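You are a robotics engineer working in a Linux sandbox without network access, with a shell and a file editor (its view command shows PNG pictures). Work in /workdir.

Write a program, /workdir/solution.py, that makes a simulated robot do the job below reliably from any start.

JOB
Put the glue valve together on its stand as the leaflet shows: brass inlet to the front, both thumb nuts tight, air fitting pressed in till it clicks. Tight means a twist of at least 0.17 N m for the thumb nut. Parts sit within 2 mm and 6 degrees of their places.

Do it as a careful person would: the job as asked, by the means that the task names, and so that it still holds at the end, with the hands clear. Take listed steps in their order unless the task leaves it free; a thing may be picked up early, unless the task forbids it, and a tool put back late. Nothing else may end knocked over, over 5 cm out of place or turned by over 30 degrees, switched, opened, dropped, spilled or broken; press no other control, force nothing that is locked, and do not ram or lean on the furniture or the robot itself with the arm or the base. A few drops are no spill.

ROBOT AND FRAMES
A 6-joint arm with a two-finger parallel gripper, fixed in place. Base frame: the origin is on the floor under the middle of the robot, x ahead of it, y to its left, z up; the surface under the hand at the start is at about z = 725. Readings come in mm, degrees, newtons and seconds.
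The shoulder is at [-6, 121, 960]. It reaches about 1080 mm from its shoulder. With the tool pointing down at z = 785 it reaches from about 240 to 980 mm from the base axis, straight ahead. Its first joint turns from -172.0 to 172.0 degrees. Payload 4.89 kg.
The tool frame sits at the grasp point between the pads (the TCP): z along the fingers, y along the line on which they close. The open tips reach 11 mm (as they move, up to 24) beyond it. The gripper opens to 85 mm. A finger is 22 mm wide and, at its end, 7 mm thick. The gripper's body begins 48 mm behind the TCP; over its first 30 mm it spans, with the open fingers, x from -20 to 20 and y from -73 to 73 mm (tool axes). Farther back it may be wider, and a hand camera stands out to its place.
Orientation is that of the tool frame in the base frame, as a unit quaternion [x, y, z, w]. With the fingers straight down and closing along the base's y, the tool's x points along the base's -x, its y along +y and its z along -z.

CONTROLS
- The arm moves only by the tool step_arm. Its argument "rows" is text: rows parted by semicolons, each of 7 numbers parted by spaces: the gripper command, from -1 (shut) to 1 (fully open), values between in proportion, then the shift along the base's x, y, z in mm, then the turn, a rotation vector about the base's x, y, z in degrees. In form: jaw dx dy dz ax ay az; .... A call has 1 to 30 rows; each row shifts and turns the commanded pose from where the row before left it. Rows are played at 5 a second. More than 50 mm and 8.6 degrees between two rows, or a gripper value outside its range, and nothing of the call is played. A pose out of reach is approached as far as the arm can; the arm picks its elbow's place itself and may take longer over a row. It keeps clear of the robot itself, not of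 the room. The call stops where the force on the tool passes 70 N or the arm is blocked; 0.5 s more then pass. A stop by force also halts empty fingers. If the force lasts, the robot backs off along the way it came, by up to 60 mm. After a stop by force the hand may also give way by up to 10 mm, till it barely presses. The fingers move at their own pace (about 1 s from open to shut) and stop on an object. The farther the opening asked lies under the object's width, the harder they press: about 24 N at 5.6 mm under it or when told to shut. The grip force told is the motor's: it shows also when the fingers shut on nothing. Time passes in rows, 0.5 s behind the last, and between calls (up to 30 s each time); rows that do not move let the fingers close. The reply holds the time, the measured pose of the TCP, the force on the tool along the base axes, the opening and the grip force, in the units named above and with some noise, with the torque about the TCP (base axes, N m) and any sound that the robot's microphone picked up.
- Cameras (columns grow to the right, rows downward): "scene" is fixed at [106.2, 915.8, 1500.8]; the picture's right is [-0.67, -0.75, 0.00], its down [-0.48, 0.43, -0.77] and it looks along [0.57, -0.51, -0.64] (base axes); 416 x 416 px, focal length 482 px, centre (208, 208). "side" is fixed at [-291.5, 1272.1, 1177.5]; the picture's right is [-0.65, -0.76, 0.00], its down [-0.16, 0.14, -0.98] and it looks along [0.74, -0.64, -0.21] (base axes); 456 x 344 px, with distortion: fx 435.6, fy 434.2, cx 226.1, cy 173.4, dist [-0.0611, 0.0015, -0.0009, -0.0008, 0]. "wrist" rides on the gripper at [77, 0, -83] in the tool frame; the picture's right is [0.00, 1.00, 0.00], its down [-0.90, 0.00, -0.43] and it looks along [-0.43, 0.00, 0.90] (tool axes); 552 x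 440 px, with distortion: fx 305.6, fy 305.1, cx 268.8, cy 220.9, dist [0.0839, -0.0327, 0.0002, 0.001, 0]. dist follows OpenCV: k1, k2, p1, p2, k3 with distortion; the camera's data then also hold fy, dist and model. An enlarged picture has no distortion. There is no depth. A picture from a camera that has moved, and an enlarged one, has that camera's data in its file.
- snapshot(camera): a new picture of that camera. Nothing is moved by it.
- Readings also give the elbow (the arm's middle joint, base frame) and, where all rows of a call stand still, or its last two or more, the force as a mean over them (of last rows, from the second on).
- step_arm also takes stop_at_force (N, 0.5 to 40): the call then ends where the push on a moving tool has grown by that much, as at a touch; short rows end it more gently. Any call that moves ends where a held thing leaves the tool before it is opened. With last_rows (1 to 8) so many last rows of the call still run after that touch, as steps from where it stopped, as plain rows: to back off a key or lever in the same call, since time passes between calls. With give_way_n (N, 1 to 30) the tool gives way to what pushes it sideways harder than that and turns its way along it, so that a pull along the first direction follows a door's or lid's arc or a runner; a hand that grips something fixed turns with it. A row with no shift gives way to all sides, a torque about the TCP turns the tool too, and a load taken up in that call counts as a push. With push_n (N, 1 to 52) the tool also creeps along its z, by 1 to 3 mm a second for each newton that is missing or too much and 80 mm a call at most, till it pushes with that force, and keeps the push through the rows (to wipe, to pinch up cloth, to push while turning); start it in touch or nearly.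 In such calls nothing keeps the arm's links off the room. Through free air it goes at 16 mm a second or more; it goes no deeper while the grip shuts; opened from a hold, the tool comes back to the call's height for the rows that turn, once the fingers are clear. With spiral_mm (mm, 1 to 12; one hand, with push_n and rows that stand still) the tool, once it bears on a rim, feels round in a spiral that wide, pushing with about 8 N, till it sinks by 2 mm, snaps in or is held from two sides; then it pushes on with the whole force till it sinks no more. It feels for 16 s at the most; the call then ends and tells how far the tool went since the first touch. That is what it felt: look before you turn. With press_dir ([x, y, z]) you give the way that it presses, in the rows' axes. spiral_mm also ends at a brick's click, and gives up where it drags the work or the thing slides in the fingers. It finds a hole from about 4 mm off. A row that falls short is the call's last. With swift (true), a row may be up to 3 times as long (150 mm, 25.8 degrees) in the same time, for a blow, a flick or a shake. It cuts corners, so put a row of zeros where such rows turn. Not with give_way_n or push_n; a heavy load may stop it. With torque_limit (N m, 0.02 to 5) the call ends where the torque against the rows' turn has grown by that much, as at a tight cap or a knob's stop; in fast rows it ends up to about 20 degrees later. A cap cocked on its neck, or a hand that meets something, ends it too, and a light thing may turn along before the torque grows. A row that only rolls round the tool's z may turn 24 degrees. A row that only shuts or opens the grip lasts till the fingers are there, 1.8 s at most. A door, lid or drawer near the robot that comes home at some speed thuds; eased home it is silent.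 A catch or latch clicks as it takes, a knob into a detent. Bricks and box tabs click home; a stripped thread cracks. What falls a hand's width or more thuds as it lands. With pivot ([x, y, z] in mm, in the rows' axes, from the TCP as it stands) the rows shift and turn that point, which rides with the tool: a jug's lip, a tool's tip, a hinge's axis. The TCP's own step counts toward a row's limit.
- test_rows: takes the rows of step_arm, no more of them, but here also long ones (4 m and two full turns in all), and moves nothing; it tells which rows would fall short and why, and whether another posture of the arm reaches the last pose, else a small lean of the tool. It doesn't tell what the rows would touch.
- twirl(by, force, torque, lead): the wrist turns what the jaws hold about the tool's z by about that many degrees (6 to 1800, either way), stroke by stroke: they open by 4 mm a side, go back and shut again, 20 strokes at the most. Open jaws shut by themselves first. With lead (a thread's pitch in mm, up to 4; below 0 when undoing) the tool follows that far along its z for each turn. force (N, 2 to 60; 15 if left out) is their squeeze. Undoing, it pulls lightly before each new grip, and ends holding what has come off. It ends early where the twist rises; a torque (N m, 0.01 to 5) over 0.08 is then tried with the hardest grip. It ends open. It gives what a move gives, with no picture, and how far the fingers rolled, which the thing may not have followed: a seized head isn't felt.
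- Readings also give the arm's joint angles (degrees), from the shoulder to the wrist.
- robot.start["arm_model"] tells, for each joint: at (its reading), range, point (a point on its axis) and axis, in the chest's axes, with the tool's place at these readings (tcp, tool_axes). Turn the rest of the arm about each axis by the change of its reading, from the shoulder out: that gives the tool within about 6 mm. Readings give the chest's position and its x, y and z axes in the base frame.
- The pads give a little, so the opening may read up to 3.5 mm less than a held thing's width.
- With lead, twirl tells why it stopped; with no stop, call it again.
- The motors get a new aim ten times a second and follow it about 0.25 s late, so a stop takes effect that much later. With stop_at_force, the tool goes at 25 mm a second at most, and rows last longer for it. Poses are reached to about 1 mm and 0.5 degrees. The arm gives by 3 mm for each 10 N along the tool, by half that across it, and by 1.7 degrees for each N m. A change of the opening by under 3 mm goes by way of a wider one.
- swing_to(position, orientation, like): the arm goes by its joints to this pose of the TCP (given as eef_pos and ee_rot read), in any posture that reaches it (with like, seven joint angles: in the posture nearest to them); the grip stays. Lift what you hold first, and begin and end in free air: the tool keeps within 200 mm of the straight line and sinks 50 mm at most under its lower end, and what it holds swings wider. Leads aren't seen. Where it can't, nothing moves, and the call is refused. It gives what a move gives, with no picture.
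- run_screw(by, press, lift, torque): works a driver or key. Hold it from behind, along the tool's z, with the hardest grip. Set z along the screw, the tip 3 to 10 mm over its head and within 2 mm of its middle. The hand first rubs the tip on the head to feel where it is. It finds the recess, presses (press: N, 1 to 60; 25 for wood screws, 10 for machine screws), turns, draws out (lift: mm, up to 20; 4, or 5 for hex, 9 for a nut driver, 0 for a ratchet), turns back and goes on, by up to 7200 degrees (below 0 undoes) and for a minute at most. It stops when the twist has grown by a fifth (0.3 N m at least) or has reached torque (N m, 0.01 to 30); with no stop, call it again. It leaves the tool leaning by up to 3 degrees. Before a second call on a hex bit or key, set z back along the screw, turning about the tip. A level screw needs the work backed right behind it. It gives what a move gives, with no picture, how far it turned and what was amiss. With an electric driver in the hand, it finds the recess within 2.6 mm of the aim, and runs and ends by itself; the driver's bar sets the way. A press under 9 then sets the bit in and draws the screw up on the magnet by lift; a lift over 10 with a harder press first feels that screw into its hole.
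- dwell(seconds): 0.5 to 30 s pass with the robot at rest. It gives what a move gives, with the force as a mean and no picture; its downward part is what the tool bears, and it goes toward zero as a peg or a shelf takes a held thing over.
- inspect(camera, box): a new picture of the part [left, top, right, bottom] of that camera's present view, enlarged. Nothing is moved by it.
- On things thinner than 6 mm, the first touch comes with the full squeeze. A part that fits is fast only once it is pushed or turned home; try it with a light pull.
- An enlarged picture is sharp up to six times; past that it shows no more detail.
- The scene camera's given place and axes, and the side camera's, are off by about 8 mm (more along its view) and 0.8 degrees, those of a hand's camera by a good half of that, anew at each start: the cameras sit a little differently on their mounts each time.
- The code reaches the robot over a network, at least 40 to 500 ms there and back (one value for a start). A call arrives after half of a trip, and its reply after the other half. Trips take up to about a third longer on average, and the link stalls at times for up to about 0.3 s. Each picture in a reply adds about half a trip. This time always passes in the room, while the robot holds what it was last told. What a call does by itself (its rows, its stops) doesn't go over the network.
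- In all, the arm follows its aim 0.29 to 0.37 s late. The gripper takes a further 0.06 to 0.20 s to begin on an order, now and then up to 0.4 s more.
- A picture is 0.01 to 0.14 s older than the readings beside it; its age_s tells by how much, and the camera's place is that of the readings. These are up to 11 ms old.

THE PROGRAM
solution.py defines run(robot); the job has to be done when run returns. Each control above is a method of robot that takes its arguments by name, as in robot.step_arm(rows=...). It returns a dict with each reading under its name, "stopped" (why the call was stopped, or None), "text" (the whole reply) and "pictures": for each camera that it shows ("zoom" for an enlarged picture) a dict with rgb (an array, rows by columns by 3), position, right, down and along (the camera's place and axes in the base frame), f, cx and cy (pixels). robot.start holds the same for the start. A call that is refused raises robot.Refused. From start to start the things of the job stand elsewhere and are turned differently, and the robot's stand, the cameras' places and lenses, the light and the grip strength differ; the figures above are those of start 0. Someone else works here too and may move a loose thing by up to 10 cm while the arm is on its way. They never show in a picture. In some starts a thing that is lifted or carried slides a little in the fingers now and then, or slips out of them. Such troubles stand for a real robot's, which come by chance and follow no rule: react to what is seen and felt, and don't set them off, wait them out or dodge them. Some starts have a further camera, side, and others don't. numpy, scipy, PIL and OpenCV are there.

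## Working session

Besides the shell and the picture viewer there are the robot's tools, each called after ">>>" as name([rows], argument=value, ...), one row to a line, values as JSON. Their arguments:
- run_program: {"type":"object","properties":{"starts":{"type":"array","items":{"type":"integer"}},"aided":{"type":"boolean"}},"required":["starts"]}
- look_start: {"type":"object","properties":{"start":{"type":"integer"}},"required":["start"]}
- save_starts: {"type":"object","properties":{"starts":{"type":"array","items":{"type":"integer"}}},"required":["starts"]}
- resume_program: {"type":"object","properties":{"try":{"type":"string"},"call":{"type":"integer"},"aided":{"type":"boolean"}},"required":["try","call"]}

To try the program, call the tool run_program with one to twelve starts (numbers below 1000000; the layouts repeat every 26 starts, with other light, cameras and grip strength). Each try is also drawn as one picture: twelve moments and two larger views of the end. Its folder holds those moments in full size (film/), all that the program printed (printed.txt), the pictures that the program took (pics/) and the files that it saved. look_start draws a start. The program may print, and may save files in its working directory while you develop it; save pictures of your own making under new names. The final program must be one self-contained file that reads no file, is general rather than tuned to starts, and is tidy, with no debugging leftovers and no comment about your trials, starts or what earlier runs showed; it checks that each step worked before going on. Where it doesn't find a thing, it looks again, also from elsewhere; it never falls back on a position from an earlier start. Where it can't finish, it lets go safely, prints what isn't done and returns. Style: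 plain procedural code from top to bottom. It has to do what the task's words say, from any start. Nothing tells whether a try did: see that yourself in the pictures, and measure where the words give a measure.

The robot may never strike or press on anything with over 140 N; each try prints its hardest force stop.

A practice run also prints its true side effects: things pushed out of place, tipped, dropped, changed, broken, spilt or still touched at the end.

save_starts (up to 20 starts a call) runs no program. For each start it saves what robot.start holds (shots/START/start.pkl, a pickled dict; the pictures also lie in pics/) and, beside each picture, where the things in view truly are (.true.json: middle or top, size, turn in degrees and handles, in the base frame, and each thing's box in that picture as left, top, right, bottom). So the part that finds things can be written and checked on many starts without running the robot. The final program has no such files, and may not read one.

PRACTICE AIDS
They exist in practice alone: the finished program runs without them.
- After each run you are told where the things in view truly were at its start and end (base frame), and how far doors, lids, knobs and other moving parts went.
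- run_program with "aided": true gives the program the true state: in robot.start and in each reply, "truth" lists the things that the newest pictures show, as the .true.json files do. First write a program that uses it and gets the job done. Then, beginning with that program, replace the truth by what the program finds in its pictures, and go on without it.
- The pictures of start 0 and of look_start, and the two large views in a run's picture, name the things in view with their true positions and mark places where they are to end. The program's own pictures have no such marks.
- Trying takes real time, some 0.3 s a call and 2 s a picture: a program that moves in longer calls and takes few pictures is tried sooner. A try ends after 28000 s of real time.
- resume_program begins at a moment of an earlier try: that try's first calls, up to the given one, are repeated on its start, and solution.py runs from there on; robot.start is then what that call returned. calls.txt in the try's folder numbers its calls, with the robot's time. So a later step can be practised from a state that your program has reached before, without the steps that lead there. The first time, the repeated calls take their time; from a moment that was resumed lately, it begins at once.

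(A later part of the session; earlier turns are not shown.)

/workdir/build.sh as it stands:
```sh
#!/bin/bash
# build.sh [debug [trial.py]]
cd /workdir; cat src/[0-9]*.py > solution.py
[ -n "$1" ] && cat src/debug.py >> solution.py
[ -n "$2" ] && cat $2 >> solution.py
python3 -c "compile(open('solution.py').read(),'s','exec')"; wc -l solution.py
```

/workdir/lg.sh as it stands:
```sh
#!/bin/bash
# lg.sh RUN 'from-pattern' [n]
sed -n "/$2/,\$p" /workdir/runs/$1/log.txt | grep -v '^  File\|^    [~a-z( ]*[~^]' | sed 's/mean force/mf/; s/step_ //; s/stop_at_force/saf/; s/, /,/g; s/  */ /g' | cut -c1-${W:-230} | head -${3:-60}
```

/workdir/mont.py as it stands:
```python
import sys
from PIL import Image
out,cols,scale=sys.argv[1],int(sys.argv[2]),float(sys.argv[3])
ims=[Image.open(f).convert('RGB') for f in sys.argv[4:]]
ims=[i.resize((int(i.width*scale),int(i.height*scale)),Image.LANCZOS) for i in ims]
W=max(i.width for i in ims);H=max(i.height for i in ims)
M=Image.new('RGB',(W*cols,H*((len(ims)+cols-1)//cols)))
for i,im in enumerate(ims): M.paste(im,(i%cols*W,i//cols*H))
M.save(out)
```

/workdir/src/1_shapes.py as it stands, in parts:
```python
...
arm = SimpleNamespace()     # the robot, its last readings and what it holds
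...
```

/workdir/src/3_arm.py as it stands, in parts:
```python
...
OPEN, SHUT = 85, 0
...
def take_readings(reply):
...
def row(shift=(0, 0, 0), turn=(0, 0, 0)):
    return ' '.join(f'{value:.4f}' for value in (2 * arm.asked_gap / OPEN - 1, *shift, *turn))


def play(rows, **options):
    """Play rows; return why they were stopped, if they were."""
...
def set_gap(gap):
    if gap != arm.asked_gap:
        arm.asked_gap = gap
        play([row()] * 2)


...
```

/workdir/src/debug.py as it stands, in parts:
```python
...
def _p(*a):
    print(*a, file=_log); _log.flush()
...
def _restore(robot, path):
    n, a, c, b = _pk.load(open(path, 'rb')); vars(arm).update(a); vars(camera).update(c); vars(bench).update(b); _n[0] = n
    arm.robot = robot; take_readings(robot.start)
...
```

>>> run_program(starts=[0,1,2,3], aided=true)

```text
start 0: the program ran to its end; ended at 1096 s after 462 calls; force stops 0; side effects: none; picture: runs/019_start0/film.png
truly, at the start (base frame, mm): seat plate middle [651.0, 517.0, 730.0], turned 46.0 degrees; glue chamber middle [816.0, 680.0, 735.0], turned 109.0 degrees; gland plate middle [744.0, 506.0, 730.0], turned 89.0 degrees; air cylinder middle [543.0, 177.0, 736.0], turned -99.0 degrees; cylinder cover middle [550.0, 462.0, 730.0], turned 153.0 degrees; piston needle middle [775.0, 354.0, 734.0], turned -109.0 degrees; thumb nut middle [638.0, 665.0, 733.0], turned -37.0 degrees; thumb nut middle [475.0, 475.0, 733.0], turned -33.0 degrees; air fitting middle [710.0, 250.0, 774.0], turned 0.0 degrees
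truly, at the end (base frame, mm): seat plate middle [669.0, 390.0, 766.0], turned 90.0 degrees; glue chamber middle [661.0, 391.0, 781.0], turned -90.0 degrees; gland plate middle [670.0, 389.0, 796.0], turned 90.0 degrees; air cylinder middle [671.0, 390.0, 812.0], turned -90.0 degrees; cylinder cover middle [670.0, 390.0, 828.0], turned -90.0 degrees; piston needle middle [670.0, 390.0, 791.0], turned -10.0 degrees; thumb nut middle [670.0, 416.0, 841.0], turned -66.0 degrees; thumb nut middle [670.0, 364.0, 841.0], turned -90.0 degrees; air fitting middle [670.0, 390.0, 842.0], turned 75.0 degrees; leaflet middle [938.0, 393.0, 858.0], turned -89.0 degrees
Setback: the piston needle did not go into its hole.
The valve is put together.

start 1: the program ran to its end; ended at 1127 s after 433 calls; force stops 0; side effects: none; picture: runs/019_start1/film.png
truly, at the start (base frame, mm): seat plate middle [869.0, 263.0, 730.0], turned 166.0 degrees; glue chamber middle [543.0, 370.0, 735.0], turned 102.0 degrees; gland plate middle [795.0, 654.0, 730.0], turned 65.0 degrees; air cylinder middle [851.0, 56.0, 736.0], turned -44.0 degrees; cylinder cover middle [797.0, 413.0, 730.0], turned -106.0 degrees; piston needle middle [897.0, 367.0, 734.0], turned 71.0 degrees; thumb nut middle [609.0, 560.0, 733.0], turned -164.0 degrees; thumb nut middle [692.0, 484.0, 733.0], turned 156.0 degrees; air fitting middle [810.0, 150.0, 774.0], turned 0.0 degrees
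truly, at the end (base frame, mm): seat plate middle [770.0, 291.0, 766.0], turned 90.0 degrees; glue chamber middle [761.0, 290.0, 781.0], turned -90.0 degrees; gland plate middle [769.0, 291.0, 796.0], turned 90.0 degrees; air cylinder middle [771.0, 291.0, 812.0], turned 90.0 degrees; cylinder cover middle [770.0, 290.0, 828.0], turned 90.0 degrees; piston needle middle [770.0, 290.0, 791.0], turned -151.0 degrees; thumb nut middle [770.0, 264.0, 841.0], turned 144.0 degrees; thumb nut middle [770.0, 316.0, 841.0], turned 109.0 degrees; air fitting middle [770.0, 290.0, 842.0], turned 85.0 degrees; leaflet middle [1041.0, 302.0, 858.0], turned -91.0 degrees
The valve is put together.

start 2: the program ran to its end; ended at 1093 s after 483 calls; force stops 0; side effects: none; picture: runs/019_start2/film.png
truly, at the start (base frame, mm): seat plate middle [596.0, 493.0, 730.0], turned -20.0 degrees; glue chamber middle [766.0, 381.0, 735.0], turned -150.0 degrees; gland plate middle [645.0, 765.0, 730.0], turned -30.0 degrees; air cylinder middle [552.0, 297.0, 736.0], turned -68.0 degrees; cylinder cover middle [505.0, 167.0, 730.0], turned 67.0 degrees; piston needle middle [590.0, 123.0, 734.0], turned 30.0 degrees; thumb nut middle [592.0, 660.0, 733.0], turned -4.0 degrees; thumb nut middle [527.0, 581.0, 733.0], turned -135.0 degrees; air fitting middle [710.0, 250.0, 774.0], turned 0.0 degrees
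truly, at the end (base frame, mm): seat plate middle [670.0, 391.0, 766.0], turned 90.0 degrees; glue chamber middle [661.0, 391.0, 781.0], turned -90.0 degrees; gland plate middle [670.0, 391.0, 796.0], turned 90.0 degrees; air cylinder middle [670.0, 391.0, 812.0], turned 90.0 degrees; cylinder cover middle [670.0, 391.0, 828.0], turned 90.0 degrees; piston needle middle [670.0, 390.0, 791.0], turned 176.0 degrees; thumb nut middle [592.0, 660.0, 733.0], turned -4.0 degrees; thumb nut middle [670.0, 416.0, 841.0], turned 178.0 degrees; air fitting middle [710.0, 250.0, 774.0], turned 0.0 degrees; leaflet middle [941.0, 449.0, 858.0], turned -91.0 degrees
Setback: the seat plate left the fingers.
Setback: the gland plate left the fingers.
Setback: the air cylinder left the fingers.
Setback: the first thumb nut did not become tight.
Setback: the first thumb nut left the fingers.
Setback: no place to look from was found.
Setback: no place to look from was found.
Setback: no place to look from was found.
Setback: no place to look from was found.
back(f'the {name} could not be put in')
<run_path>.Setback: the first thumb nut could not be put in

start 3: the program ran to its end; ended at 1172 s after 482 calls; force stops 0; side effects: none; picture: runs/019_start3/film.png
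truly, at the start (base frame, mm): seat plate middle [771.0, 408.0, 730.0], turned 168.0 degrees; glue chamber middle [725.0, 584.0, 735.0], turned 132.0 degrees; gland plate middle [516.0, 836.0, 730.0], turned 112.0 degrees; air cylinder middle [752.0, 224.0, 736.0], turned 23.0 degrees; cylinder cover middle [424.0, 353.0, 730.0], turned 86.0 degrees; piston needle middle [638.0, 214.0, 734.0], turned 128.0 degrees; thumb nut middle [553.0, 757.0, 733.0], turned 18.0 degrees; thumb nut middle [520.0, 571.0, 733.0], turned 47.0 degrees; air fitting middle [710.0, 300.0, 774.0], turned 0.0 degrees
truly, at the end (base frame, mm): seat plate middle [669.0, 440.0, 766.0], turned 90.0 degrees; glue chamber middle [661.0, 440.0, 781.0], turned -90.0 degrees; gland plate middle [670.0, 440.0, 796.0], turned 90.0 degrees; air cylinder middle [670.0, 440.0, 812.0], turned 90.0 degrees; cylinder cover middle [670.0, 440.0, 828.0], turned 90.0 degrees; piston needle middle [670.0, 440.0, 791.0], turned -170.0 degrees; thumb nut middle [670.0, 414.0, 841.0], turned -43.0 degrees; thumb nut middle [670.0, 466.0, 841.0], turned 10.0 degrees; air fitting middle [670.0, 440.0, 842.0], turned 78.0 degrees; leaflet middle [933.0, 395.0, 858.0], turned -88.0 degrees
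Setback: the glue chamber left the fingers.
Setback: the glue chamber has moved.
The valve is put together.
```

```bash
cd /workdir; W=330 ./lg.sh 019_start2 'put_nut' 45; echo; ./lg.sh 019_start0 'put_needle' 40
```

```text
> put_nut (first thumb nut) #430 cpu49
 #431 6x d[ 70.8 -42.2 -7.7] -> [598.1,538.6,792.6] F[-0.6,0.3,0.0] T[-0.01,0.0,-0.02] gap24.7 g20.7 
 #432 4x d[ 38.8 -22.9 0. ] -> [637.1,516.0,792.3] F[0.5,0.5,-0.4] T[-0.05,0.0,-0.01] gap24.7 g21.1 
 #433 6x d[-0.2 -0.3 90.3] -> [637.5,515.3,883.1] F[-0.4,-0.2,-0.8] T[0.0,0.0,-0.01] gap24.7 g21.1 
 #434 7x d[ 31.8 -99.4 -0.5] -> [669.1,415.5,882.9] F[0.5,0.3,-0.9] T[0.0,-0.06,0.03] gap24.7 g20.3 
 #435 1x d[0. 0. 0.] -> [669.0,415.7,882.9] F[0.0,-1.1,0.0] T[-0.03,0.01,0.0] gap24.7 g21.0 mf: [0.15,0.06,-0.22]
 in hand o80 [-0.1 -0.0 29.1 | z60.0 x-0.1 y-179.9] was [-0.5 -0.1 29.9 | z60.0 x-0.1 y-179.8] 0.80
 #437 3x d[ 0.9 0.3 -10.1] -> [669.9,415.0,872.7] F[0.0,0.0,0.0] T[0.02,0.0,-0.01] gap24.7 g21.4 
 #438 2x d[-0. 1. 0.1] -> [669.7,416.7,872.5] F[-0.8,0.4,-0.2] T[0.0,0.03,0.01] gap24.7 g20.6 
 #439 2x d[ 0.2 -0.7 0.3] -> [670.5,416.1,872.7] F[-0.1,0.0,0.2] T[-0.04,0.02,0.04] gap24.7 g21.0 
 #440 2x d[-0.6 -0.1 0.1] -> [669.7,415.4,872.8] F[0.1,-0.7,-0.7] T[0.03,-0.01,0.03] gap24.7 g20.9 
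 #441 2x d[ 0.2 0.6 -0. ] -> [669.2,416.4,872.9] F[-0.2,0.1,-0.6] T[0.01,0.01,-0.03] gap24.7 g20.3 
 #442 2x d[ 0.7 -0.4 -0.1] -> [670.6,416.2,872.4] F[-0.3,-0.4,0.1] T[0.03,-0.06,0.0] gap24.7 g20.5 
 #443 2x d[-0.7 -0.2 0.4] -> [669.9,415.8,873.0] F[0.8,-0.8,-0.3] T[-0.03,-0.03,0.0] gap24.7 g20.9 
 #444 10x d[-0. 0.2 -9.2] {'saf': 4} -> [669.3,415.6,868.6] F[0.0,-0.6,0.7] T[0.0,0.0,-0.02] gap24.7 g21.0 STOP stopped in row 7: force
 #445 1x d[0. 0. 0.] -> [669.3,415.6,868.6] F[-0.8,-0.8,0.2] T[-0.03,0.04,-0.01] gap24.7 g21.2 mf: [-1.23,-0.72,0.32]
 #446 18x d[ 0. 0. -1.8] {'pivot': [0.18356830487607567,0.10533704537607491,-29.11755104556653],'torque_limit': 0.15} -> [670.1,416.5,868.4] F[0.2,-0.3,2.5] T[-0.01,0.02,0.07] gap24.7 g20.4 
 #447 2x d[0. 0. 0.] -> [669.9,416.6,867.6] F[-0.3,-0.5,-0.1] T[0.0,-0.01,0.01] gap37.2 g0.0 mf: [-0.09,0.13,0.61]
> tighten (first thumb nut) #447 cpu49
 #448 2x d[ 0. -0.7 2.7] -> [669.7,415.5,869.9] F[0.9,1.1,-0.4] T[0.01,-0.01,0.0] gap37.2 g0.0 
 #449 2x d[0.2 0.4 0.4] -> [670.6,416.0,870.1] F[-0.5,0.5,-0.2] T[-0.01,0.04,-0.02] gap37.2 g0.0 
 #450 2x d[-0.7 -0.1 0.2] -> [669.7,415.5,870.9] F[-0.2,-0.2,0.8] T[0.0,0.02,-0.01] gap37.2 g0.0 
 #451 2x d[ 0.2 0.4 -0.6] -> [669.5,415.4,869.8] F[0.8,0.5,-0.2] T[0.01,0.04,0.0] gap37.2 g0.0 
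 #452 2x d[0.4 0.5 0.5] -> [670.1,417.1,870.9] F[-0.1,0.2,0.5] T[-0.02,0.0,0.01] gap37.2 g0.1 
 #453 2x d[-0.2 -1.2 -0.6] -> [669.7,415.5,870.1] F[-0.7,0.3,0.4] T[-0.01,0.03,0.01] gap37.2 g0.2 
 #454 twirl 1x d[0. 0. 0.] {'by': 1800,'force': 15,'torque': 0.25,'lead': 1} -> [669.8,415.9,868.8] F[1.0,-0.4,0.3] T[0.02,-0.01,0.01] gap37.9 g0.1 mf: [0.03,-0.21,0.12] | fingers rolled: 940.0 | strokes: 6
 #455 twirl 1x d[0. 0. 0.] {'by': 1800,'force': 15,'torque': 0.25,'lead': 1} -> [669.5,417.4,867.0] F[0.0,0.7,0.5] T[-0.03,0.02,-0.01] gap37.9 g0.1 mf: [-0.03,-0.21,-0.16] | fingers rolled: 900.0 | strokes: 6
 #456 twirl 1x d[0. 0. 0.] {'by': 1800,'force': 15,'torque': 0.25,'lead': 1} -> [670.5,416.2,867.3] F[0.1,0.5,0.3] T[-0.02,-0.01,0.01] gap38.4 g0.0 mf: [-0.25,0.09,-0.11] | fingers rolled: 663.0 | strokes: 6
 #457 twirl 1x d[0. 0. 0.] {'by': 1800,'force': 15,'torque': 0.25,'lead': 1} -> [669.8,416.7,867.0] F[1.2,0.4,-0.6] T[0.02,-0.02,0.03] gap37.7 g0.0 mf: [-0.09,-0.01,-0.07] | fingers rolled: 661.0 | strokes: 8
 #458 twirl 1x d[0. 0. 0.] {'by': 1800,'force': 15,'torque': 0.25,'lead': 1} -> [669.9,416.8,867.4] F[0.4,-0.6,-0.1] T[0.0,0.04,0.02] gap37.7 g0.2 mf: [-0.03,-0.26,0.01] | fingers rolled: 545.0 | strokes: 8
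!! tighten: the first thumb nut did not become tight #458
> recover () #458 cpu49
 #459 6x d[ 0. 0. 37.3] -> [669.6,417.0,904.6] F[-0.2,0.2,0.9] T[0.01,0.0,0.01] gap37.7 g0.0 
> pick_up (first thumb nut) #459 cpu49
 #460 2x d[0. 0. 0.] -> [669.6,417.0,904.5] F[-0.4,-0.6,-0.8] T[-0.01,0.0,0.03] gap84.9 g0.1 mf: [0.24,-0.03,-0.01]
 #461 4x d[ 19.7 -62.9 53. ] -> [689.5,353.4,957.3] F[-0.3,-0.2,0.5] T[0.02,0.0,-0.01] gap84.9 g0.1 
 #462 1x d[0. 0. 0.] -> [689.4,353.6,957.2] F[0.3,0.1,-0.6] T[0.04,0.0,-0.03] gap84.9 g0.1 mf: [0.12,-0.07,0.17]
 refine o81 #463 first thumb nut 1 (0.76,[670.2 416.6 839.3 | z-157.0 x0.1 y-0.0]) moved 0.3
 refine o82 #463 first thumb nut 1 (0.97,[669.9 415.6 834.3 | z-157.0 x2.9 y-1.6]) moved 5.0
 #464 5x d[ 12.8 -36.8 -40.6] -> [703.4,316.7,916.7] F[0.3,0.4,-0.4] T[-0.01,-0.01,0.0] gap84.9 g0.0 
 #465 1x d[0. 0. 0.] -> [703.4,316.8,916.8] F[-0.5,-0.5,-0.6] T[-0.03,-0.01,-0.01] gap84.9 g0.0 mf: [-0.13,-0.45,-0.25]
 refine o83 #466 first thumb nut 2 (0.41,[669.7 416.4 839.3 | z-157.1 x0.1 y-0.0]) moved 0.3
 refine o84 #466 first thumb nut 2 (0.85,[669.7 416.3 832.9 | z-157.1 x-0.0 y-0.3]) moved 6.4
 measure (first thumb nut) = True
 best_grasp (first thumb nut) = grasp[669.8 416.4 863.4 | z22.9 x0.0 y-179.7] w25.0 gap41.0 direct=True cost0 spare171

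> put_needle (piston needle) #249 cpu42
 #250 23x d[62.6 32.9 21.1] -> [547.9,380.0,817.3] F[-1.5,0.5,-0.8] T[0.03,0.02,0.0] gap18.8 g23.5 
 #251 3x d[21.5 -4.4 -0.6] -> [570.0,374.9,817.1] F[0.5,-1.2,-0.1] T[0.02,-0.02,0.0] gap18.8 g23.4 
 #252 6x d[-0.6 0.7 89.6] -> [569.7,375.7,904.8] F[0.4,0.1,-0.9] T[0.02,0.02,0.01] gap18.8 g24.0 
 #253 7x d[99.5 32.4 1.9] -> [669.3,407.2,908.0] F[0.3,0.3,-0.5] T[0.0,0.01,-0.01] gap18.8 g24.0 
 #254 1x d[0. 0. 0.] -> [669.2,407.2,908.0] F[-0.4,-0.1,0.4] T[0.02,-0.01,0.01] gap18.8 g23.6 mf: [0.14,0.04,-0.18]
 in hand o38 [-14.5 0.2 59.5 | z179.8 x0.2 y-150.6] was [-25.0 -0.5 51.0 | z179.8 x0.1 y-135.3] 0.99
 #256 6x d[ 0.7 -0.7 -45.2] -> [669.3,407.3,862.5] F[0.5,-0.4,-0.9] T[0.02,-0.01,0.0] gap18.8 g23.1 
 #257 2x d[ 0.6 -0.8 0.3] -> [670.3,406.2,862.8] F[-0.2,-0.7,-0.6] T[-0.02,-0.04,0.0] gap18.8 g23.8 
 #258 2x d[-0.4 0.3 -0. ] -> [669.6,407.1,862.9] F[0.4,0.1,-1.1] T[0.01,0.03,0.0] gap18.8 g23.6 
 #259 2x d[ 0.3 -0.6 -0.1] -> [670.4,406.3,862.8] F[-0.4,-0.5,-1.0] T[0.03,0.02,0.04] gap18.8 g23.7 
 #260 2x d[-0.5 0.2 -0. ] -> [669.1,406.1,862.7] F[0.3,0.0,-0.6] T[0.03,0.03,0.02] gap18.8 g23.2 
 #261 2x d[0.8 0.4 0.1] -> [669.4,406.9,863.0] F[-0.5,-0.6,-1.1] T[-0.04,0.01,-0.01] gap18.8 g23.6 
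 #262 2x d[ 0.5 -0.4 -0.2] -> [670.3,406.0,863.0] F[0.4,0.0,-0.2] T[0.02,0.01,-0.01] gap18.8 g24.2 
 #263 2x d[-0.4 0.5 -0.2] -> [669.6,406.7,863.2] F[-0.2,0.5,-0.9] T[0.05,0.03,-0.04] gap18.8 g23.5 
 #264 12x d[ 0.3 -0.2 -11.4] {'saf': 4} -> [670.1,405.9,858.1] F[-0.1,-0.4,0.1] T[-0.03,-0.03,0.0] gap18.8 g24.2 STOP stopped in row 9: force
 #265 1x d[0. 0. 0.] -> [670.1,405.9,858.1] F[0.0,-0.2,0.4] T[0.03,-0.02,-0.02] gap18.8 g24.0 mf: [0.1,0.11,0.25]
!! put_needle: the piston needle did not go into its hole #265
> recover () #265 cpu43
 #266 7x d[ 0. 0. 46.7] -> [670.7,407.0,905.3] F[0.2,-1.0,-0.4] T[0.03,0.03,0.01] gap18.8 g24.2 
> put_needle (piston needle) #266 cpu43
 #267 2x d[-0.8 -0.5 6.5] -> [670.7,406.9,911.3] F[-0.2,0.2,-0.1] T[0.02,0.0,-0.07] gap18.8 g24.1 
 #268 1x d[0. 0. 0.] -> [670.7,406.9,911.2] F[0.1,-0.4,-1.0] T[0.04,-0.01,0.02] gap18.8 g23.2 mf: [-0.27,-0.11,-0.31]
 in hand o39 [-25.4 0.0 49.8 | z179.9 x0.0 y-134.8] was [-14.5 0.2 59.5 | z179.8 x0.2 y-150.6] 0.93
 #270 7x d[ -0.9 0.5 -54.3] -> [668.4,407.4,857.0] F[-0.9,0.4,-0.5] T[0.03,-0.02,0.02] gap18.8 g23.9 
 #271 2x d[ 1.4 0. -0.1] -> [670.1,407.4,856.8] F[0.5,-0.1,-0.4] T[0.01,-0.01,0.0] gap18.8 g23.6 
 #272 11x d[ -0.3 0. -10.9] {'saf': 4} -> [669.6,406.6,846.4] F[0.5,2.4,0.5] T[0.06,-0.05,0.04] gap18.8 g23.7 
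 #273 12x d[ 0.2 0.8 -22.5] {'saf': 4} -> [670.3,407.6,825.9] F[0.0,-0.8,0.2] T[0.03,0.02,0.02] gap18.8 g23.7 STOP stopped in row 12: force
 #274 1x d[0. 0. 0.] -> [670.3,407.6,825.9] F[-0.7,-0.3,0.3] T[0.0,0.01,-0.01] gap18.8 g23.7 mf: [-0.05,-0.38,0.52]
 #275 2x d[0. 0. 0.] -> [670.3,407.6,825.9] F[0.6,-0.2,-0.4] T[0.05,-0.04,0.04] gap25.4 g0.1 mf: [-0.2,-0.08,0.02]
 #276 6x d[ 0. 0. 45.] -> [670.3,406.2,870.5] F[0.0,0.4,0.3] T[0.01,-0.02,-0.01] gap25.4 g0.2 
 #277 2x d[0. 0. 0.] -> [670.0,406.5,870.5] F[-0.2,-0.6,0.0] T[0.0,0.03,0.03] gap85.1 g0.1 mf: [-0.11,0.16,0.01]
 #278 18x d[-26.4 -25.5 69.4] -> [643.0,382.5,941.1] F[0.3,0.3,0.1] T[-0.01,0.04,0.01] gap85.1 g0.1 
 #279 1x d[0. 0. 0.] -> [643.0,382.6,941.0] F[0.1,0.1,-0.4] T[0.02,0.02,-0.01] gap85.1 g0.1 mf: [0.09,0.07,0.36]
 refine o40 #280 piston needle 1 (0.90,[670.1 389.7 765.1 | z0.2 x0.4 y-0.1]) moved 0.4
 is_in_place (piston needle) = True
> pick_up (air cylinder) #280 cpu43
 #281 6x d[ -48.6 -185.5 -94.5] -> [594.9,195.1,846.1] F[0.0,-1.1,0.3] T[0.03,-0.01,0.0] gap85.1 g0.2 
 #282 1x d[0. 0. 0.] -> [594.9,195.5,845.9] F[-0.6,-0.4,-0.1] T[0.01,0.0,0.01] gap85.1 g0.2 mf: [-0.06,-0.01,0.18]
 refine o41 #283 air cylinder 1 (0.94,[542.6 177.1 724.8 | z171.2 x-0.0 y0.0]) moved 0.3
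```

```bash
cd /workdir && python3 mont.py pics/a.png 3 1.2 runs/019_start0/o038.jpg runs/019_start0/o039.jpg runs/019_start2/o080.jpg; W=250 ./lg.sh 019_start2 'best_grasp (first thumb nut) = grasp.669' 22; grep -h twirl runs/019_start[013]/log.txt | sed 's/.*-> //' | cut -c1-260
```

```text
 best_grasp (first thumb nut) = grasp[669.8 416.4 863.4 | z22.9 x0.0 y-179.7] w25.0 gap41.0 direct=True cost0 spare171
 #467 2x d[0. 0. 0.] -> [703.3,316.8,916.8] F[-0.3,1.2,0.0] T[0.01,0.01,-0.01] gap41.2 g0.0 mf: [-0.18,0.08,0.11]
 #468 19x d[-33.3 99.7 -8.4] -> [669.9,416.3,908.2] F[0.8,0.4,0.3] T[0.01,0.0,0.01] gap41.2 g0.0 
 #469 1x d[0. 0. 0.] -> [669.9,416.2,908.2] F[-0.2,0.3,-0.1] T[0.01,0.0,-0.02] gap41.2 g0.0 mf: [-0.09,0.09,-0.19]
 refine o85 #470 first thumb nut 1 (0.77,[669.5 415.7 832.9 | z-156.7 x-0.0 y-0.3]) moved 0.7
 last_look (first thumb nut) = [-0.2 -0.6 0.0 | z-0.0 x0.0 y0.0]
 #471 12x d[ -0.3 -0.5 -44.8] {'saf': 5} -> [670.5,416.6,863.7] F[-0.2,-0.3,-0.5] T[0.02,0.0,-0.03] gap41.2 g0.1 
 #472 2x d[0. 0. 0.] -> [670.6,416.4,863.9] F[0.3,-0.9,0.2] T[0.02,0.02,0.0] gap24.6 g20.3 mf: [0.11,-0.41,0.37]
 #473 7x d[-0.7 -0.6 44.5] -> [670.0,415.2,885.6] F[0.1,0.4,0.2] T[0.02,0.0,0.0] gap0.0 g12.8 STOP stopped in row 5: the held thing left the tool; the commanded pose is now the measured one
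 #474 1x d[0. 0. 0.] -> [670.1,415.2,885.5] F[-0.1,0.5,0.0] T[0.02,0.02,0.0] gap0.0 g12.6 mf: [0.0,-0.1,0.04]
!! pick_up: the first thumb nut left the fingers #474
> recover () #474 cpu52
 #475 2x d[0. 0. 0.] -> [670.1,415.2,885.5] F[0.3,0.3,0.1] T[0.02,-0.02,-0.01] gap8.2 g0.1 mf: [-0.12,0.16,0.14]
 #476 4x d[ 0. 0. 19.2] -> [670.4,415.4,905.3] F[0.5,0.4,0.2] T[0.01,0.02,0.0] gap8.2 g0.2 
> pick_up (first thumb nut) #476 cpu52
 #477 2x d[0. 0. 0.] -> [670.3,415.4,905.3] F[0.0,-0.2,0.8] T[0.02,-0.02,0.04] gap85.3 g0.1 mf: [0.02,-0.08,0.12]
 #478 19x d[-9.5 82.3 53.9] -> [661.1,497.6,958.6] F[0.2,0.0,0.5] T[0.01,-0.01,0.0] gap85.3 g0.0 
 #479 1x d[0. 0. 0.] -> [661.2,497.5,958.6] F[-0.4,-0.5,0.6] T[-0.01,0.0,0.03] gap85.3 g0.0 mf: [0.34,-0.08,-0.02]
 note_sightings ((.)) = (first thumb nut)
!! measure: no place to look from was found #480
> recover () #480 cpu55
 #481 2x d[0. 0. 0.] -> [661.2,497.5,958.7] F[-0.7,-0.4,-0.1] T[0.02,-0.03,-0.01] gap85.3 g0.0 mf: [-0.03,0.01,0.32]
[669.5, 415.4, 868.9] F[-0.2, 0.2, 0.4] T[-0.02, -0.01, 0.0] gap37.6 g0.1  mean force: [-0.33, 0.18, -0.09] | fingers rolled: 940.0 | strokes: 6
[670.2, 416.1, 867.1] F[0.1, -0.5, 0.1] T[0.0, 0.02, 0.0] gap37.6 g0.1  mean force: [-0.01, -0.14, -0.11] | fingers rolled: 900.0 | strokes: 6
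[670.4, 416.2, 867.0] F[-0.7, -0.1, 0.4] T[0.0, 0.04, -0.01] gap37.0 g0.0 STOP mean force: [0.06, 0.04, 0.09] | fingers rolled: 200.0 | strokes: 4 | stopped: the twist at the wrist rose to the torque asked for
[669.8, 364.1, 869.9] F[0.3, -0.1, -0.6] T[0.0, 0.0, -0.01] gap37.6 g0.1  mean force: [-0.09, -0.21, 0.0] | fingers rolled: 930.0 | strokes: 6
[669.5, 364.2, 868.6] F[-0.2, 0.6, 0.1] T[0.01, 0.03, -0.01] gap37.6 g0.1  mean force: [0.01, 0.13, -0.04] | fingers rolled: 900.0 | strokes: 6
[669.9, 364.3, 868.8] F[-0.6, -0.3, -0.5] T[0.0, 0.01, 0.01] gap36.9 g0.0 STOP mean force: [-0.02, -0.04, 0.12] | fingers rolled: 252.0 | strokes: 5 | stopped: the twist at the wrist rose to the torque asked for
[770.9, 316.5, 869.1] F[0.9, -0.5, 0.1] T[0.04, 0.0, -0.01] gap37.5 g0.0  mean force: [-0.23, 0.34, 0.18] | fingers rolled: 930.0 | strokes: 6
[770.2, 316.1, 867.4] F[0.6, -0.8, -0.4] T[-0.01, 0.0, 0.0] gap37.4 g0.0  mean force: [0.16, -0.09, -0.08] | fingers rolled: 900.0 | strokes: 6
[770.3, 316.0, 866.5] F[0.5, -0.6, -0.1] T[0.0, -0.03, -0.02] gap37.4 g0.0 STOP mean force: [-0.05, -0.13, 0.12] | fingers rolled: 228.0 | strokes: 4 | stopped: the twist at the wrist rose to the torque asked for
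[770.0, 264.0, 869.6] F[0.6, 0.3, 0.1] T[0.02, 0.0, 0.0] gap37.4 g0.1  mean force: [-0.04, 0.1, -0.06] | fingers rolled: 940.0 | strokes: 6
[770.3, 264.1, 867.0] F[0.5, -0.4, -0.3] T[0.01, 0.04, 0.0] gap37.4 g0.0  mean force: [-0.01, 0.09, -0.03] | fingers rolled: 900.0 | strokes: 6
[770.1, 263.9, 866.0] F[-0.2, -0.6, -0.8] T[-0.02, 0.02, 0.02] gap37.4 g0.1 STOP mean force: [0.1, 0.2, 0.05] | fingers rolled: 228.0 | strokes: 4 | stopped: the twist at the wrist rose to the torque asked for
[669.9, 465.8, 868.2] F[-0.5, -0.2, -0.6] T[-0.02, -0.04, -0.01] gap37.2 g0.0  mean force: [-0.2, 0.01, -0.15] | fingers rolled: 930.0 | strokes: 6
[669.7, 466.2, 867.5] F[0.2, 0.0, 0.1] T[-0.01, -0.01, 0.01] gap37.2 g0.1  mean force: [-0.07, 0.07, -0.02] | fingers rolled: 900.0 | strokes: 6
[670.2, 466.7, 867.4] F[0.2, 0.8, -0.2] T[0.01, 0.0, 0.0] gap36.4 g0.1 STOP mean force: [-0.01, -0.11, 0.01] | fingers rolled: 225.0 | strokes: 4 | stopped: the twist at the wrist rose to the torque asked for
[670.3, 414.0, 868.3] F[-1.0, 0.1, 0.2] T[-0.01, -0.01, -0.01] gap37.5 g0.2  mean force: [-0.01, -0.05, 0.01] | fingers rolled: 940.0 | strokes: 6
[669.8, 414.0, 866.3] F[-0.4, 0.5, -0.4] T[0.02, -0.02, -0.01] gap37.5 g0.1  mean force: [0.04, -0.04, -0.12] | fingers rolled: 900.0 | strokes: 6
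[669.6, 414.0, 865.2] F[-0.1, 0.0, -0.3] T[-0.01, 0.02, -0.01] gap37.5 g0.0 STOP mean force: [-0.08, 0.18, -0.06] | fingers rolled: 225.0 | strokes: 4 | stopped: the twist at the wrist rose to the torque asked for
```

View /workdir/pics/a.png

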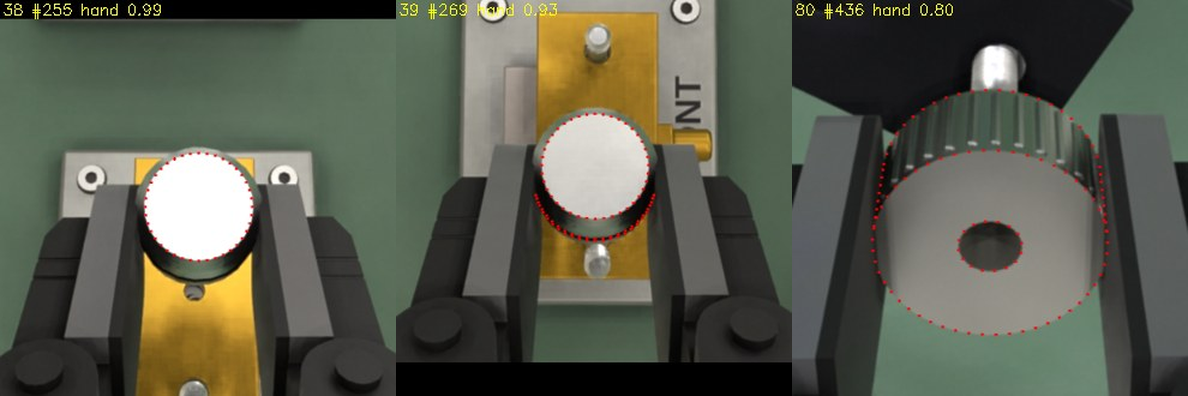

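```bash
cd /workdir && mkdir -p bak && cp -r src bak/src_a && cat > trials/tw.py <<'EOF'
def _trial(robot):
    _restore(robot, '/workdir/runs/019_start2/state459.pkl'); arm.asked_gap = 37
    take_readings(robot.twirl(by=1800, force=15, torque=.19, lead=1))
    _p(arm.reply['text'])
    for t in (.2, .21, .22, .23, .24, .25, .27):
        take_readings(robot.twirl(by=60, force=60, torque=t, lead=1))
    for t in (.17, .2, .22, .24, .26, .3):
        set_gap(SHUT)
        play([row((0,0,0),(0,0,-2))]*8, torque_limit=t)
        play([row()]); play([row()])
        set_gap(37)
        play([row((0,0,0),(0,0,4))]*2)
EOF
./build.sh debug trials/tw.py; grep -n "twirl" runs/019_start2/calls.txt | cut -c1-100
```

```text
1348 solution.py
454:454 785.9 s twirl
455:455 848.5 s twirl
456:456 914.9 s twirl
457:457 985.3 s twirl
458:458 1049.9 s twirl
```

>>> resume_program(try="runs/019_start2", call=455, aided=true)

```text
start 2: the program ran to its end; ended at 1056 s after 44 calls; force stops 0; side effects: none; picture: runs/020_start2/film.png
truly, at the start (base frame, mm): seat plate middle [596.0, 493.0, 730.0], turned -20.0 degrees; glue chamber middle [766.0, 381.0, 735.0], turned -150.0 degrees; gland plate middle [645.0, 765.0, 730.0], turned -30.0 degrees; air cylinder middle [552.0, 297.0, 736.0], turned -68.0 degrees; cylinder cover middle [505.0, 167.0, 730.0], turned 67.0 degrees; piston needle middle [590.0, 123.0, 734.0], turned 30.0 degrees; thumb nut middle [592.0, 660.0, 733.0], turned -4.0 degrees; thumb nut middle [527.0, 581.0, 733.0], turned -135.0 degrees; air fitting middle [710.0, 250.0, 774.0], turned 0.0 degrees
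truly, at the end (base frame, mm): seat plate middle [670.0, 391.0, 766.0], turned 90.0 degrees; glue chamber middle [661.0, 391.0, 781.0], turned -90.0 degrees; gland plate middle [670.0, 391.0, 796.0], turned 90.0 degrees; air cylinder middle [670.0, 391.0, 812.0], turned 90.0 degrees; cylinder cover middle [670.0, 391.0, 828.0], turned 90.0 degrees; piston needle middle [670.0, 390.0, 791.0], turned 176.0 degrees; thumb nut middle [592.0, 660.0, 733.0], turned -4.0 degrees; thumb nut middle [670.0, 416.0, 841.0], turned -180.0 degrees; air fitting middle [710.0, 250.0, 774.0], turned 0.0 degrees; leaflet middle [941.0, 449.0, 858.0], turned -91.0 degrees
```

```bash
cd /workdir && W=300 ./lg.sh $(ls runs | tail -1) '.' 80 | grep -v "d\[0. 0. 0.\] -> .*gap3[67]"
```

```text
 #460 twirl 1x d[0. 0. 0.] {'by': 1800,'force': 15,'torque': 0.19,'lead': 1} -> [670.2,416.1,867.2] F[-0.2,0.7,0.3] T[0.04,-0.01,0.0] gap37.7 g0.0 STOP mf: [0.09,-0.07,-0.29] | fingers rolled: 202.0 | strokes: 4 | stopped: the twist at the wrist rose to the torque asked for
t: 883.4
eef_pos: [670.2,416.1,867.2]
ee_rot: [0.073,0.997,-0.005,0.002]
contact_force: [-0.2,0.7,0.3]
mf: [0.09,-0.07,-0.29]
ft_torque: [0.04,-0.01,0.0]
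finger_gap: 37.7
gripper_force: 0.0
joint angles: [24.1,40.5,0.0,75.9,116.3,90.6,32.4]
elbow: [308.0,120.2,1281.8]
chest position: [-0.0,-0.1,960.1]
chest axes: [[1.0,0.0,0.0],[0.0,1.0,0.0],[0.0,0.0,1.0]]
fingers rolled: 202.0
strokes: 4
stopped: the twist at the wrist rose to the torque asked for
 #461 twirl 1x d[0. 0. 0.] {'by': 60,'force': 60,'torque': 0.2,'lead': 1} -> [670.3,416.0,867.4] F[0.3,-0.8,0.1] T[-0.03,-0.01,0.0] gap37.7 g0.0 STOP mf: [0.21,-0.15,-0.1] | fingers rolled: 1.0 | strokes: 2 | stopped: the twist at the wrist rose to the torque asked for
 #462 twirl 1x d[0. 0. 0.] {'by': 60,'force': 60,'torque': 0.21,'lead': 1} -> [670.0,415.6,867.6] F[0.4,0.4,-0.2] T[0.0,0.02,0.01] gap37.7 g0.3 mf: [-0.01,0.05,-0.15] | fingers rolled: 60.0 | strokes: 3
 #463 twirl 1x d[0. 0. 0.] {'by': 60,'force': 60,'torque': 0.22,'lead': 1} -> [670.1,415.8,867.6] F[0.2,0.8,-0.3] T[0.0,-0.01,0.0] gap37.7 g0.0 STOP mf: [-0.09,0.04,-0.06] | fingers rolled: 33.0 | strokes: 2 | stopped: the twist at the wrist rose to the torque asked for
 #464 twirl 1x d[0. 0. 0.] {'by': 60,'force': 60,'torque': 0.23,'lead': 1} -> [670.1,416.1,867.5] F[-0.5,0.3,0.5] T[-0.01,0.02,0.01] gap37.7 g0.0 mf: [0.12,-0.1,-0.08] | fingers rolled: 60.0 | strokes: 2
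 #465 twirl 1x d[0. 0. 0.] {'by': 60,'force': 60,'torque': 0.24,'lead': 1} -> [670.1,416.1,867.7] F[0.0,1.2,-0.4] T[0.04,0.03,-0.01] gap37.7 g0.0 mf: [-0.19,0.09,0.11] | fingers rolled: 60.0 | strokes: 2
 #466 twirl 1x d[0. 0. 0.] {'by': 60,'force': 60,'torque': 0.25,'lead': 1} -> [670.1,416.3,867.8] F[0.1,0.0,-0.5] T[-0.02,-0.01,0.0] gap37.7 g0.0 mf: [-0.07,-0.16,-0.04] | fingers rolled: 60.0 | strokes: 2
 #467 twirl 1x d[0. 0. 0.] {'by': 60,'force': 60,'torque': 0.27,'lead': 1} -> [670.0,416.3,867.8] F[0.2,0.3,-0.4] T[-0.01,0.03,-0.03] gap36.7 g0.1 mf: [-0.25,0.2,-0.09] | fingers rolled: 60.0 | strokes: 1
 #468 2x d[0. 0. 0.] -> [670.0,416.3,867.9] F[0.0,0.7,0.4] T[0.02,-0.01,-0.03] gap24.8 g20.4 mf: [0.04,0.05,0.03]
 #469 8x d[0. 0. 0.] {'torque_limit': 0.17} -> [670.1,416.2,867.9] F[-0.6,-0.3,0.0] T[-0.01,0.03,0.18] gap24.1 g20.7 
 #470 1x d[0. 0. 0.] -> [670.1,416.2,867.9] F[-0.1,-0.5,0.5] T[0.0,0.01,0.12] gap24.1 g20.7 mf: [0.07,0.17,-0.2]
 #471 1x d[0. 0. 0.] -> [670.1,416.2,867.9] F[-0.6,0.9,-0.2] T[0.08,-0.01,0.12] gap24.1 g20.6 mf: [0.49,0.15,0.1]
 #474 2x d[0. 0. 0.] -> [670.0,416.2,867.9] F[-0.6,-0.1,-0.2] T[-0.01,0.01,0.04] gap24.8 g20.4 mf: [0.08,0.12,0.05]
 #475 8x d[0. 0. 0.] {'torque_limit': 0.2} -> [670.0,416.2,867.9] F[1.0,0.1,-0.9] T[-0.02,-0.01,-0.05] gap24.3 g20.9 STOP stopped in row 6: the torque grew by the amount asked; the commanded pose is now the measured one
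 #476 1x d[0. 0. 0.] -> [670.0,416.2,867.9] F[-0.3,0.3,-0.1] T[0.02,-0.01,-0.03] gap24.3 g20.7 mf: [0.16,-0.06,0.29]
 #477 1x d[0. 0. 0.] -> [670.0,416.2,867.9] F[0.1,0.2,0.0] T[-0.03,-0.05,0.02] gap24.3 g21.5 mf: [0.17,-0.03,0.03]
 #480 2x d[0. 0. 0.] -> [669.9,416.1,867.9] F[0.6,0.0,0.5] T[0.01,-0.01,0.02] gap24.8 g21.3 mf: [0.08,0.12,0.14]
 #481 8x d[0. 0. 0.] {'torque_limit': 0.22} -> [670.0,416.1,868.0] F[-0.5,0.6,0.3] T[0.04,-0.02,-0.03] gap24.5 g20.9 STOP stopped in row 6: the torque grew by the amount asked; the commanded pose is now the measured one
 #482 1x d[0. 0. 0.] -> [670.0,416.1,868.0] F[-0.4,-0.1,0.0] T[0.02,0.01,-0.01] gap24.5 g20.3 mf: [0.32,0.04,0.3]
 #483 1x d[0. 0. 0.] -> [670.0,416.1,868.0] F[-0.6,0.5,0.6] T[-0.04,0.01,0.03] gap24.5 g21.0 mf: [0.25,-0.01,-0.14]
 #486 2x d[0. 0. 0.] -> [669.9,416.1,868.0] F[-0.1,0.2,0.7] T[0.02,-0.01,0.01] gap24.6 g20.6 mf: [0.09,0.26,0.09]
 #487 8x d[0. 0. 0.] {'torque_limit': 0.24} -> [670.0,416.1,868.0] F[-0.5,0.9,-0.1] T[0.01,0.02,0.02] gap24.6 g20.7 STOP stopped in row 6: the torque grew by the amount asked; the commanded pose is now the measured one
 #488 1x d[0. 0. 0.] -> [669.9,416.1,868.0] F[-0.5,-0.3,0.0] T[0.0,-0.01,0.03] gap24.6 g21.0 mf: [-0.08,0.22,0.13]
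 #489 1x d[0. 0. 0.] -> [670.0,416.1,868.0] F[0.5,-0.5,-0.1] T[-0.08,-0.01,0.06] gap24.6 g20.9 mf: [-0.1,0.35,-0.06]
 #492 2x d[0. 0. 0.] -> [669.9,416.0,868.0] F[0.5,0.3,0.2] T[0.03,0.0,-0.02] gap24.4 g20.3 mf: [-0.19,0.05,-0.11]
 #493 8x d[0. 0. 0.] {'torque_limit': 0.26} -> [670.0,416.1,868.0] F[-0.5,0.0,-0.1] T[-0.04,-0.02,0.2] gap24.8 g20.4 
 #494 1x d[0. 0. 0.] -> [670.0,416.1,868.0] F[1.0,-0.7,0.3] T[-0.04,0.03,0.08] gap24.8 g20.7 mf: [0.24,0.24,0.05]
 #495 1x d[0. 0. 0.] -> [670.0,416.1,868.0] F[0.7,0.3,-0.1] T[-0.05,-0.05,0.07] gap24.8 g20.9 mf: [0.38,0.24,0.09]
 #498 2x d[0. 0. 0.] -> [670.0,416.1,868.1] F[-1.6,0.6,-0.3] T[0.01,0.01,0.02] gap24.3 g21.1 mf: [0.13,0.03,0.29]
 #499 8x d[0. 0. 0.] {'torque_limit': 0.3} -> [670.0,416.0,868.1] F[-1.7,1.6,1.1] T[0.05,0.04,0.13] gap24.7 g20.9 
 #500 1x d[0. 0. 0.] -> [670.0,416.0,868.1] F[-2.1,1.8,0.3] T[0.04,0.03,0.06] gap24.7 g20.7 mf: [-1.24,1.91,0.12]
 #501 1x d[0. 0. 0.] -> [670.0,416.0,868.1] F[-1.8,2.3,0.3] T[0.01,0.03,0.08] gap24.7 g20.6 mf: [-1.72,2.0,0.22]
end cpu 0.865517241
```

```bash
cd /workdir && for r in 014_start5 015_start6 019_start0 019_start1 019_start2 019_start3; do echo $r; grep -h "best_grasp (piston" runs/$r/log.txt | head -2 | cut -c1-150; sed -n '/put_needle/,$p' runs/$r/log.txt | grep -m1 "in hand"; done; grep -h "in hand" runs/019_*/log.txt | cut -c1-130; grep -c lay_down runs/019_*/log.txt
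```

```text
014_start5
  best_grasp (piston needle) = grasp[490.7 194.6 750.7 | z112.8 x0.0 y-135.2] w19.0 gap35.0 direct=True cost11 spare425
  in hand o32 [27.3 0.9 51.9 | z0.4 x-0.3 y-136.4] was [26.2 -0.1 49.8 | z0.2 x-0.0 y-134.9] 0.65
015_start6
  best_grasp (piston needle) = grasp[601.7 385.1 753.6 | z107.2 x-15.0 y-135.1] w19.0 gap35.0 direct=True cost26 spare228
  in hand o31 [24.6 0.3 51.3 | z-10.8 x-10.7 y-135.6] was [24.2 -0.9 51.8 | z-10.6 x-10.8 y-136.2] 0.64
019_start0
  best_grasp (piston needle) = grasp[757.9 360.2 750.7 | z161.1 x0.0 y-180.0] w19.0 gap35.0 direct=False cost50 spare140
  best_grasp (piston needle) = grasp[487.1 346.5 751.3 | z-28.9 x0.0 y135.0] w19.0 gap35.0 direct=True cost11 spare411
  in hand o38 [-14.5 0.2 59.5 | z179.8 x0.2 y-150.6] was [-25.0 -0.5 51.0 | z179.8 x0.1 y-135.3] 0.99
019_start1
  best_grasp (piston needle) = grasp[906.2 364.0 753.2 | z-19.8 x0.0 y168.0] w19.0 gap35.0 direct=False cost56 spare39
  best_grasp (piston needle) = grasp[649.6 380.6 752.0 | z0.0 x0.0 y-135.0] w19.0 gap35.0 direct=True cost11 spare47
  in hand o38 [25.6 0.1 50.2 | z0.4 x-0.0 y-133.7] was [24.8 -0.6 50.3 | z0.3 x0.1 y-135.0] 0.62
019_start2
  best_grasp (piston needle) = grasp[602.9 99.5 751.2 | z-60.0 x-0.0 y-135.0] w19.0 gap35.0 direct=True cost11 spare280
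  in hand o42 [27.1 -0.3 49.3 | z-0.1 x0.1 y-135.2] was [26.6 0.5 49.5 | z0.1 x0.0 y-134.8] 0.65
019_start3
  best_grasp (piston needle) = grasp[645.3 219.7 752.8 | z38.0 x0.0 y168.0] w19.0 gap35.0 direct=False cost56 spare352
  best_grasp (piston needle) = grasp[622.8 165.0 751.7 | z30.0 x0.0 y-135.0] w19.0 gap35.0 direct=True cost11 spare145
  in hand o50 [26.6 0.0 51.9 | z0.1 x-0.5 y-133.5] was [26.3 0.5 51.4 | z0.0 x-0.5 y-135.0] 0.59
  in hand o5 [0.1 -0.0 24.6 | z-90.1 x0.5 y-179.8] was [0.1 -0.2 25.3 | z-89.8 x0.1 y-179.9] 0.80
  in hand o12 [10.1 -0.1 16.3 | z179.6 x0.1 y145.5] was [10.3 0.2 16.7 | z179.8 x0.0 y145.2] 0.80
  in hand o18 [21.1 -0.1 31.7 | z-89.9 x0.2 y-179.9] was [20.8 0.6 32.2 | z-90.3 x-0.1 y-179.9] 0.81
  in hand o25 [0.5 -0.0 23.9 | z89.8 x-0.3 y-179.9] was [0.4 -0.1 24.4 | z89.9 x0.2 y180.0] 0.89
  in hand o32 [44.8 -0.2 15.0 | z0.0 x0.0 y-89.8] was [44.6 -1.2 15.3 | z0.2 x0.0 y-89.8] 0.73
  in hand o38 [-14.5 0.2 59.5 | z179.8 x0.2 y-150.6] was [-25.0 -0.5 51.0 | z179.8 x0.1 y-135.3] 0.99
  in hand o39 [-25.4 0.0 49.8 | z179.9 x0.0 y-134.8] was [-14.5 0.2 59.5 | z179.8 x0.2 y-150.6] 0.93
  in hand o46 [1.0 -0.1 31.8 | z-90.2 x0.6 y-179.9] was [1.3 1.0 32.2 | z-90.3 x0.3 y-179.9] 0.90
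  in hand o53 [-1.0 -0.0 25.1 | z-90.1 x0.4 y179.8] was [-1.0 -0.8 25.4 | z-90.1 x0.2 y179.8] 0.77
  in hand o60 [1.2 -0.1 30.1 | z45.1 x0.4 y179.6] was [0.6 -1.0 31.1 | z45.1 x-0.1 y179.5] 0.78
  in hand o67 [-0.3 -0.0 28.6 | z30.1 x-0.2 y-179.7] was [-0.8 0.1 29.8 | z30.1 x-0.5 y-179.9] 0.86
  in hand o74 [-0.3 -0.2 52.3 | z14.9 x0.1 y179.6] was [0.1 0.2 52.2 | z14.9 x0.1 y179.6] 0.87
  in hand o5 [-0.5 0.1 23.9 | z90.2 x-0.5 y179.8] was [-0.5 0.9 24.5 | z90.2 x-0.0 y179.7] 0.87
  in hand o12 [21.5 0.1 30.6 | z-89.9 x-0.1 y179.4] was [21.3 -0.1 31.1 | z-89.9 x-0.2 y179.6] 0.82
  in hand o19 [5.0 -0.0 26.8 | z-89.6 x-23.7 y-179.7] was [5.3 0.3 26.6 | z-89.5 x-23.8 y-179.7] 0.92
  in hand o25 [0.0 0.0 23.8 | z-90.1 x0.8 y179.7] was [-0.1 -0.2 24.3 | z-90.2 x0.4 y179.7] 0.89
  in hand o32 [38.8 0.0 11.0 | z0.0 x0.0 y-77.4] was [39.2 0.6 10.9 | z-0.3 x-0.0 y-78.0] 0.76
  in hand o38 [25.6 0.1 50.2 | z0.4 x-0.0 y-133.7] was [24.8 -0.6 50.3 | z0.3 x0.1 y-135.0] 0.62
  in hand o45 [0.4 0.0 33.1 | z-90.0 x0.2 y180.0] was [0.4 0.2 33.6 | z-90.1 x-0.2 y179.9] 0.88
  in hand o52 [-0.6 0.0 24.6 | z90.0 x-0.1 y179.9] was [-0.2 -0.1 24.6 | z89.9 x0.1 y179.8] 0.74
  in hand o59 [-0.7 -0.1 30.7 | z45.0 x0.3 y179.9] was [-1.4 -0.8 31.7 | z45.0 x0.1 y179.9] 0.79
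  in hand o66 [0.1 0.1 29.8 | z44.7 x-0.0 y-179.5] was [-0.3 0.6 30.9 | z44.7 x-0.0 y-179.8] 0.86
  in hand o73 [-0.8 -0.1 54.6 | z-0.3 x0.2 y179.7] was [-0.7 -0.5 54.4 | z-0.3 x0.0 y179.7] 0.75
  in hand o10 [0.3 0.0 23.1 | z-90.0 x0.3 y179.8] was [0.1 0.2 23.8 | z-89.8 x-0.2 y179.8] 0.84
  in hand o17 [21.5 -0.0 31.5 | z89.8 x-0.5 y180.0] was [21.3 -0.0 31.6 | z90.0 x0.1 y179.8] 0.81
  in hand o29 [2.7 -0.0 16.8 | z-0.2 x-0.1 y-168.5] was [2.3 -0.5 17.7 | z-0.3 x-0.2 y-167.7] 0.87
  in hand o35 [0.4 -0.0 26.9 | z-90.1 x0.5 y180.0] was [0.8 -0.3 24.4 | z-89.7 x-0.1 y179.9] 0.88
  in hand o42 [27.1 -0.3 49.3 | z-0.1 x0.1 y-135.2] was [26.6 0.5 49.5 | z0.1 x0.0 y-134.8] 0.65
  in hand o54 [-1.6 -0.0 2.3 | z-0.2 x-0.2 y34.3] was [-1.1 -0.3 2.2 | z-0.3 x-0.3 y34.9] 0.82
  in hand o60 [-4.7 -0.0 25.4 | z0.0 x0.1 y124.3] was [-4.6 -0.9 25.7 | z-0.0 x0.0 y125.1] 0.92
  in hand o66 [0.6 0.1 33.4 | z-90.2 x0.6 y179.6] was [0.8 0.9 33.5 | z-90.1 x0.0 y179.7] 0.88
  in hand o73 [0.0 -0.0 24.5 | z-90.2 x0.2 y-179.9] was [-0.0 -0.0 24.3 | z-90.2 x-0.2 y-180.0] 0.77
  in hand o80 [-0.1 -0.0 29.1 | z60.0 x-0.1 y-179.9] was [-0.5 -0.1 29.9 | z60.0 x-0.1 y-179.8] 0.80
  in hand o5 [-0.1 -0.1 23.0 | z90.3 x-0.2 y-179.8] was [-0.7 0.4 23.7 | z89.9 x-0.2 y-180.0] 0.83
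  in hand o24 [20.9 -0.1 32.0 | z90.4 x-0.6 y179.8] was [20.7 -0.1 32.2 | z90.0 x-0.0 y179.9] 0.85
  in hand o31 [6.6 -0.2 18.9 | z0.1 x0.1 y-155.0] was [6.9 0.1 19.1 | z-0.0 x0.2 y-155.8] 0.85
  in hand o37 [-0.1 -0.1 25.2 | z90.1 x-0.8 y-179.8] was [0.6 -0.0 25.5 | z90.0 x-0.1 y-179.8] 0.83
  in hand o44 [38.6 0.2 11.3 | z0.6 x0.2 y-77.9] was [39.0 0.3 11.3 | z-0.0 x0.0 y-78.1] 0.77
  in hand o50 [26.6 0.0 51.9 | z0.1 x-0.5 y-133.5] was [26.3 0.5 51.4 | z0.0 x-0.5 y-135.0] 0.59
  in hand o57 [0.7 -0.3 33.1 | z-89.7 x0.7 y-179.7] was [0.8 -0.2 33.0 | z-89.9 x0.1 y-179.8] 0.87
  in hand o64 [-0.2 -0.2 24.2 | z-89.8 x0.3 y179.9] was [-0.5 0.5 24.1 | z-90.2 x-0.2 y-180.0] 0.71
  in hand o71 [1.0 -0.2 29.3 | z30.0 x0.2 y179.8] was [0.5 -0.7 30.3 | z30.0 x0.0 y180.0] 0.80
  in hand o78 [1.0 -0.2 29.1 | z60.1 x-0.0 y-179.7] was [0.5 0.2 30.1 | z60.1 x-0.2 y180.0] 0.76
  in hand o85 [-0.4 0.1 54.5 | z-0.0 x-0.4 y-179.5] was [0.2 -0.1 53.8 | z-0.0 x0.2 y-179.8] 0.79
runs/019_start0/log.txt:2
runs/019_start1/log.txt:2
runs/019_start2/log.txt:5
runs/019_start3/log.txt:2
```

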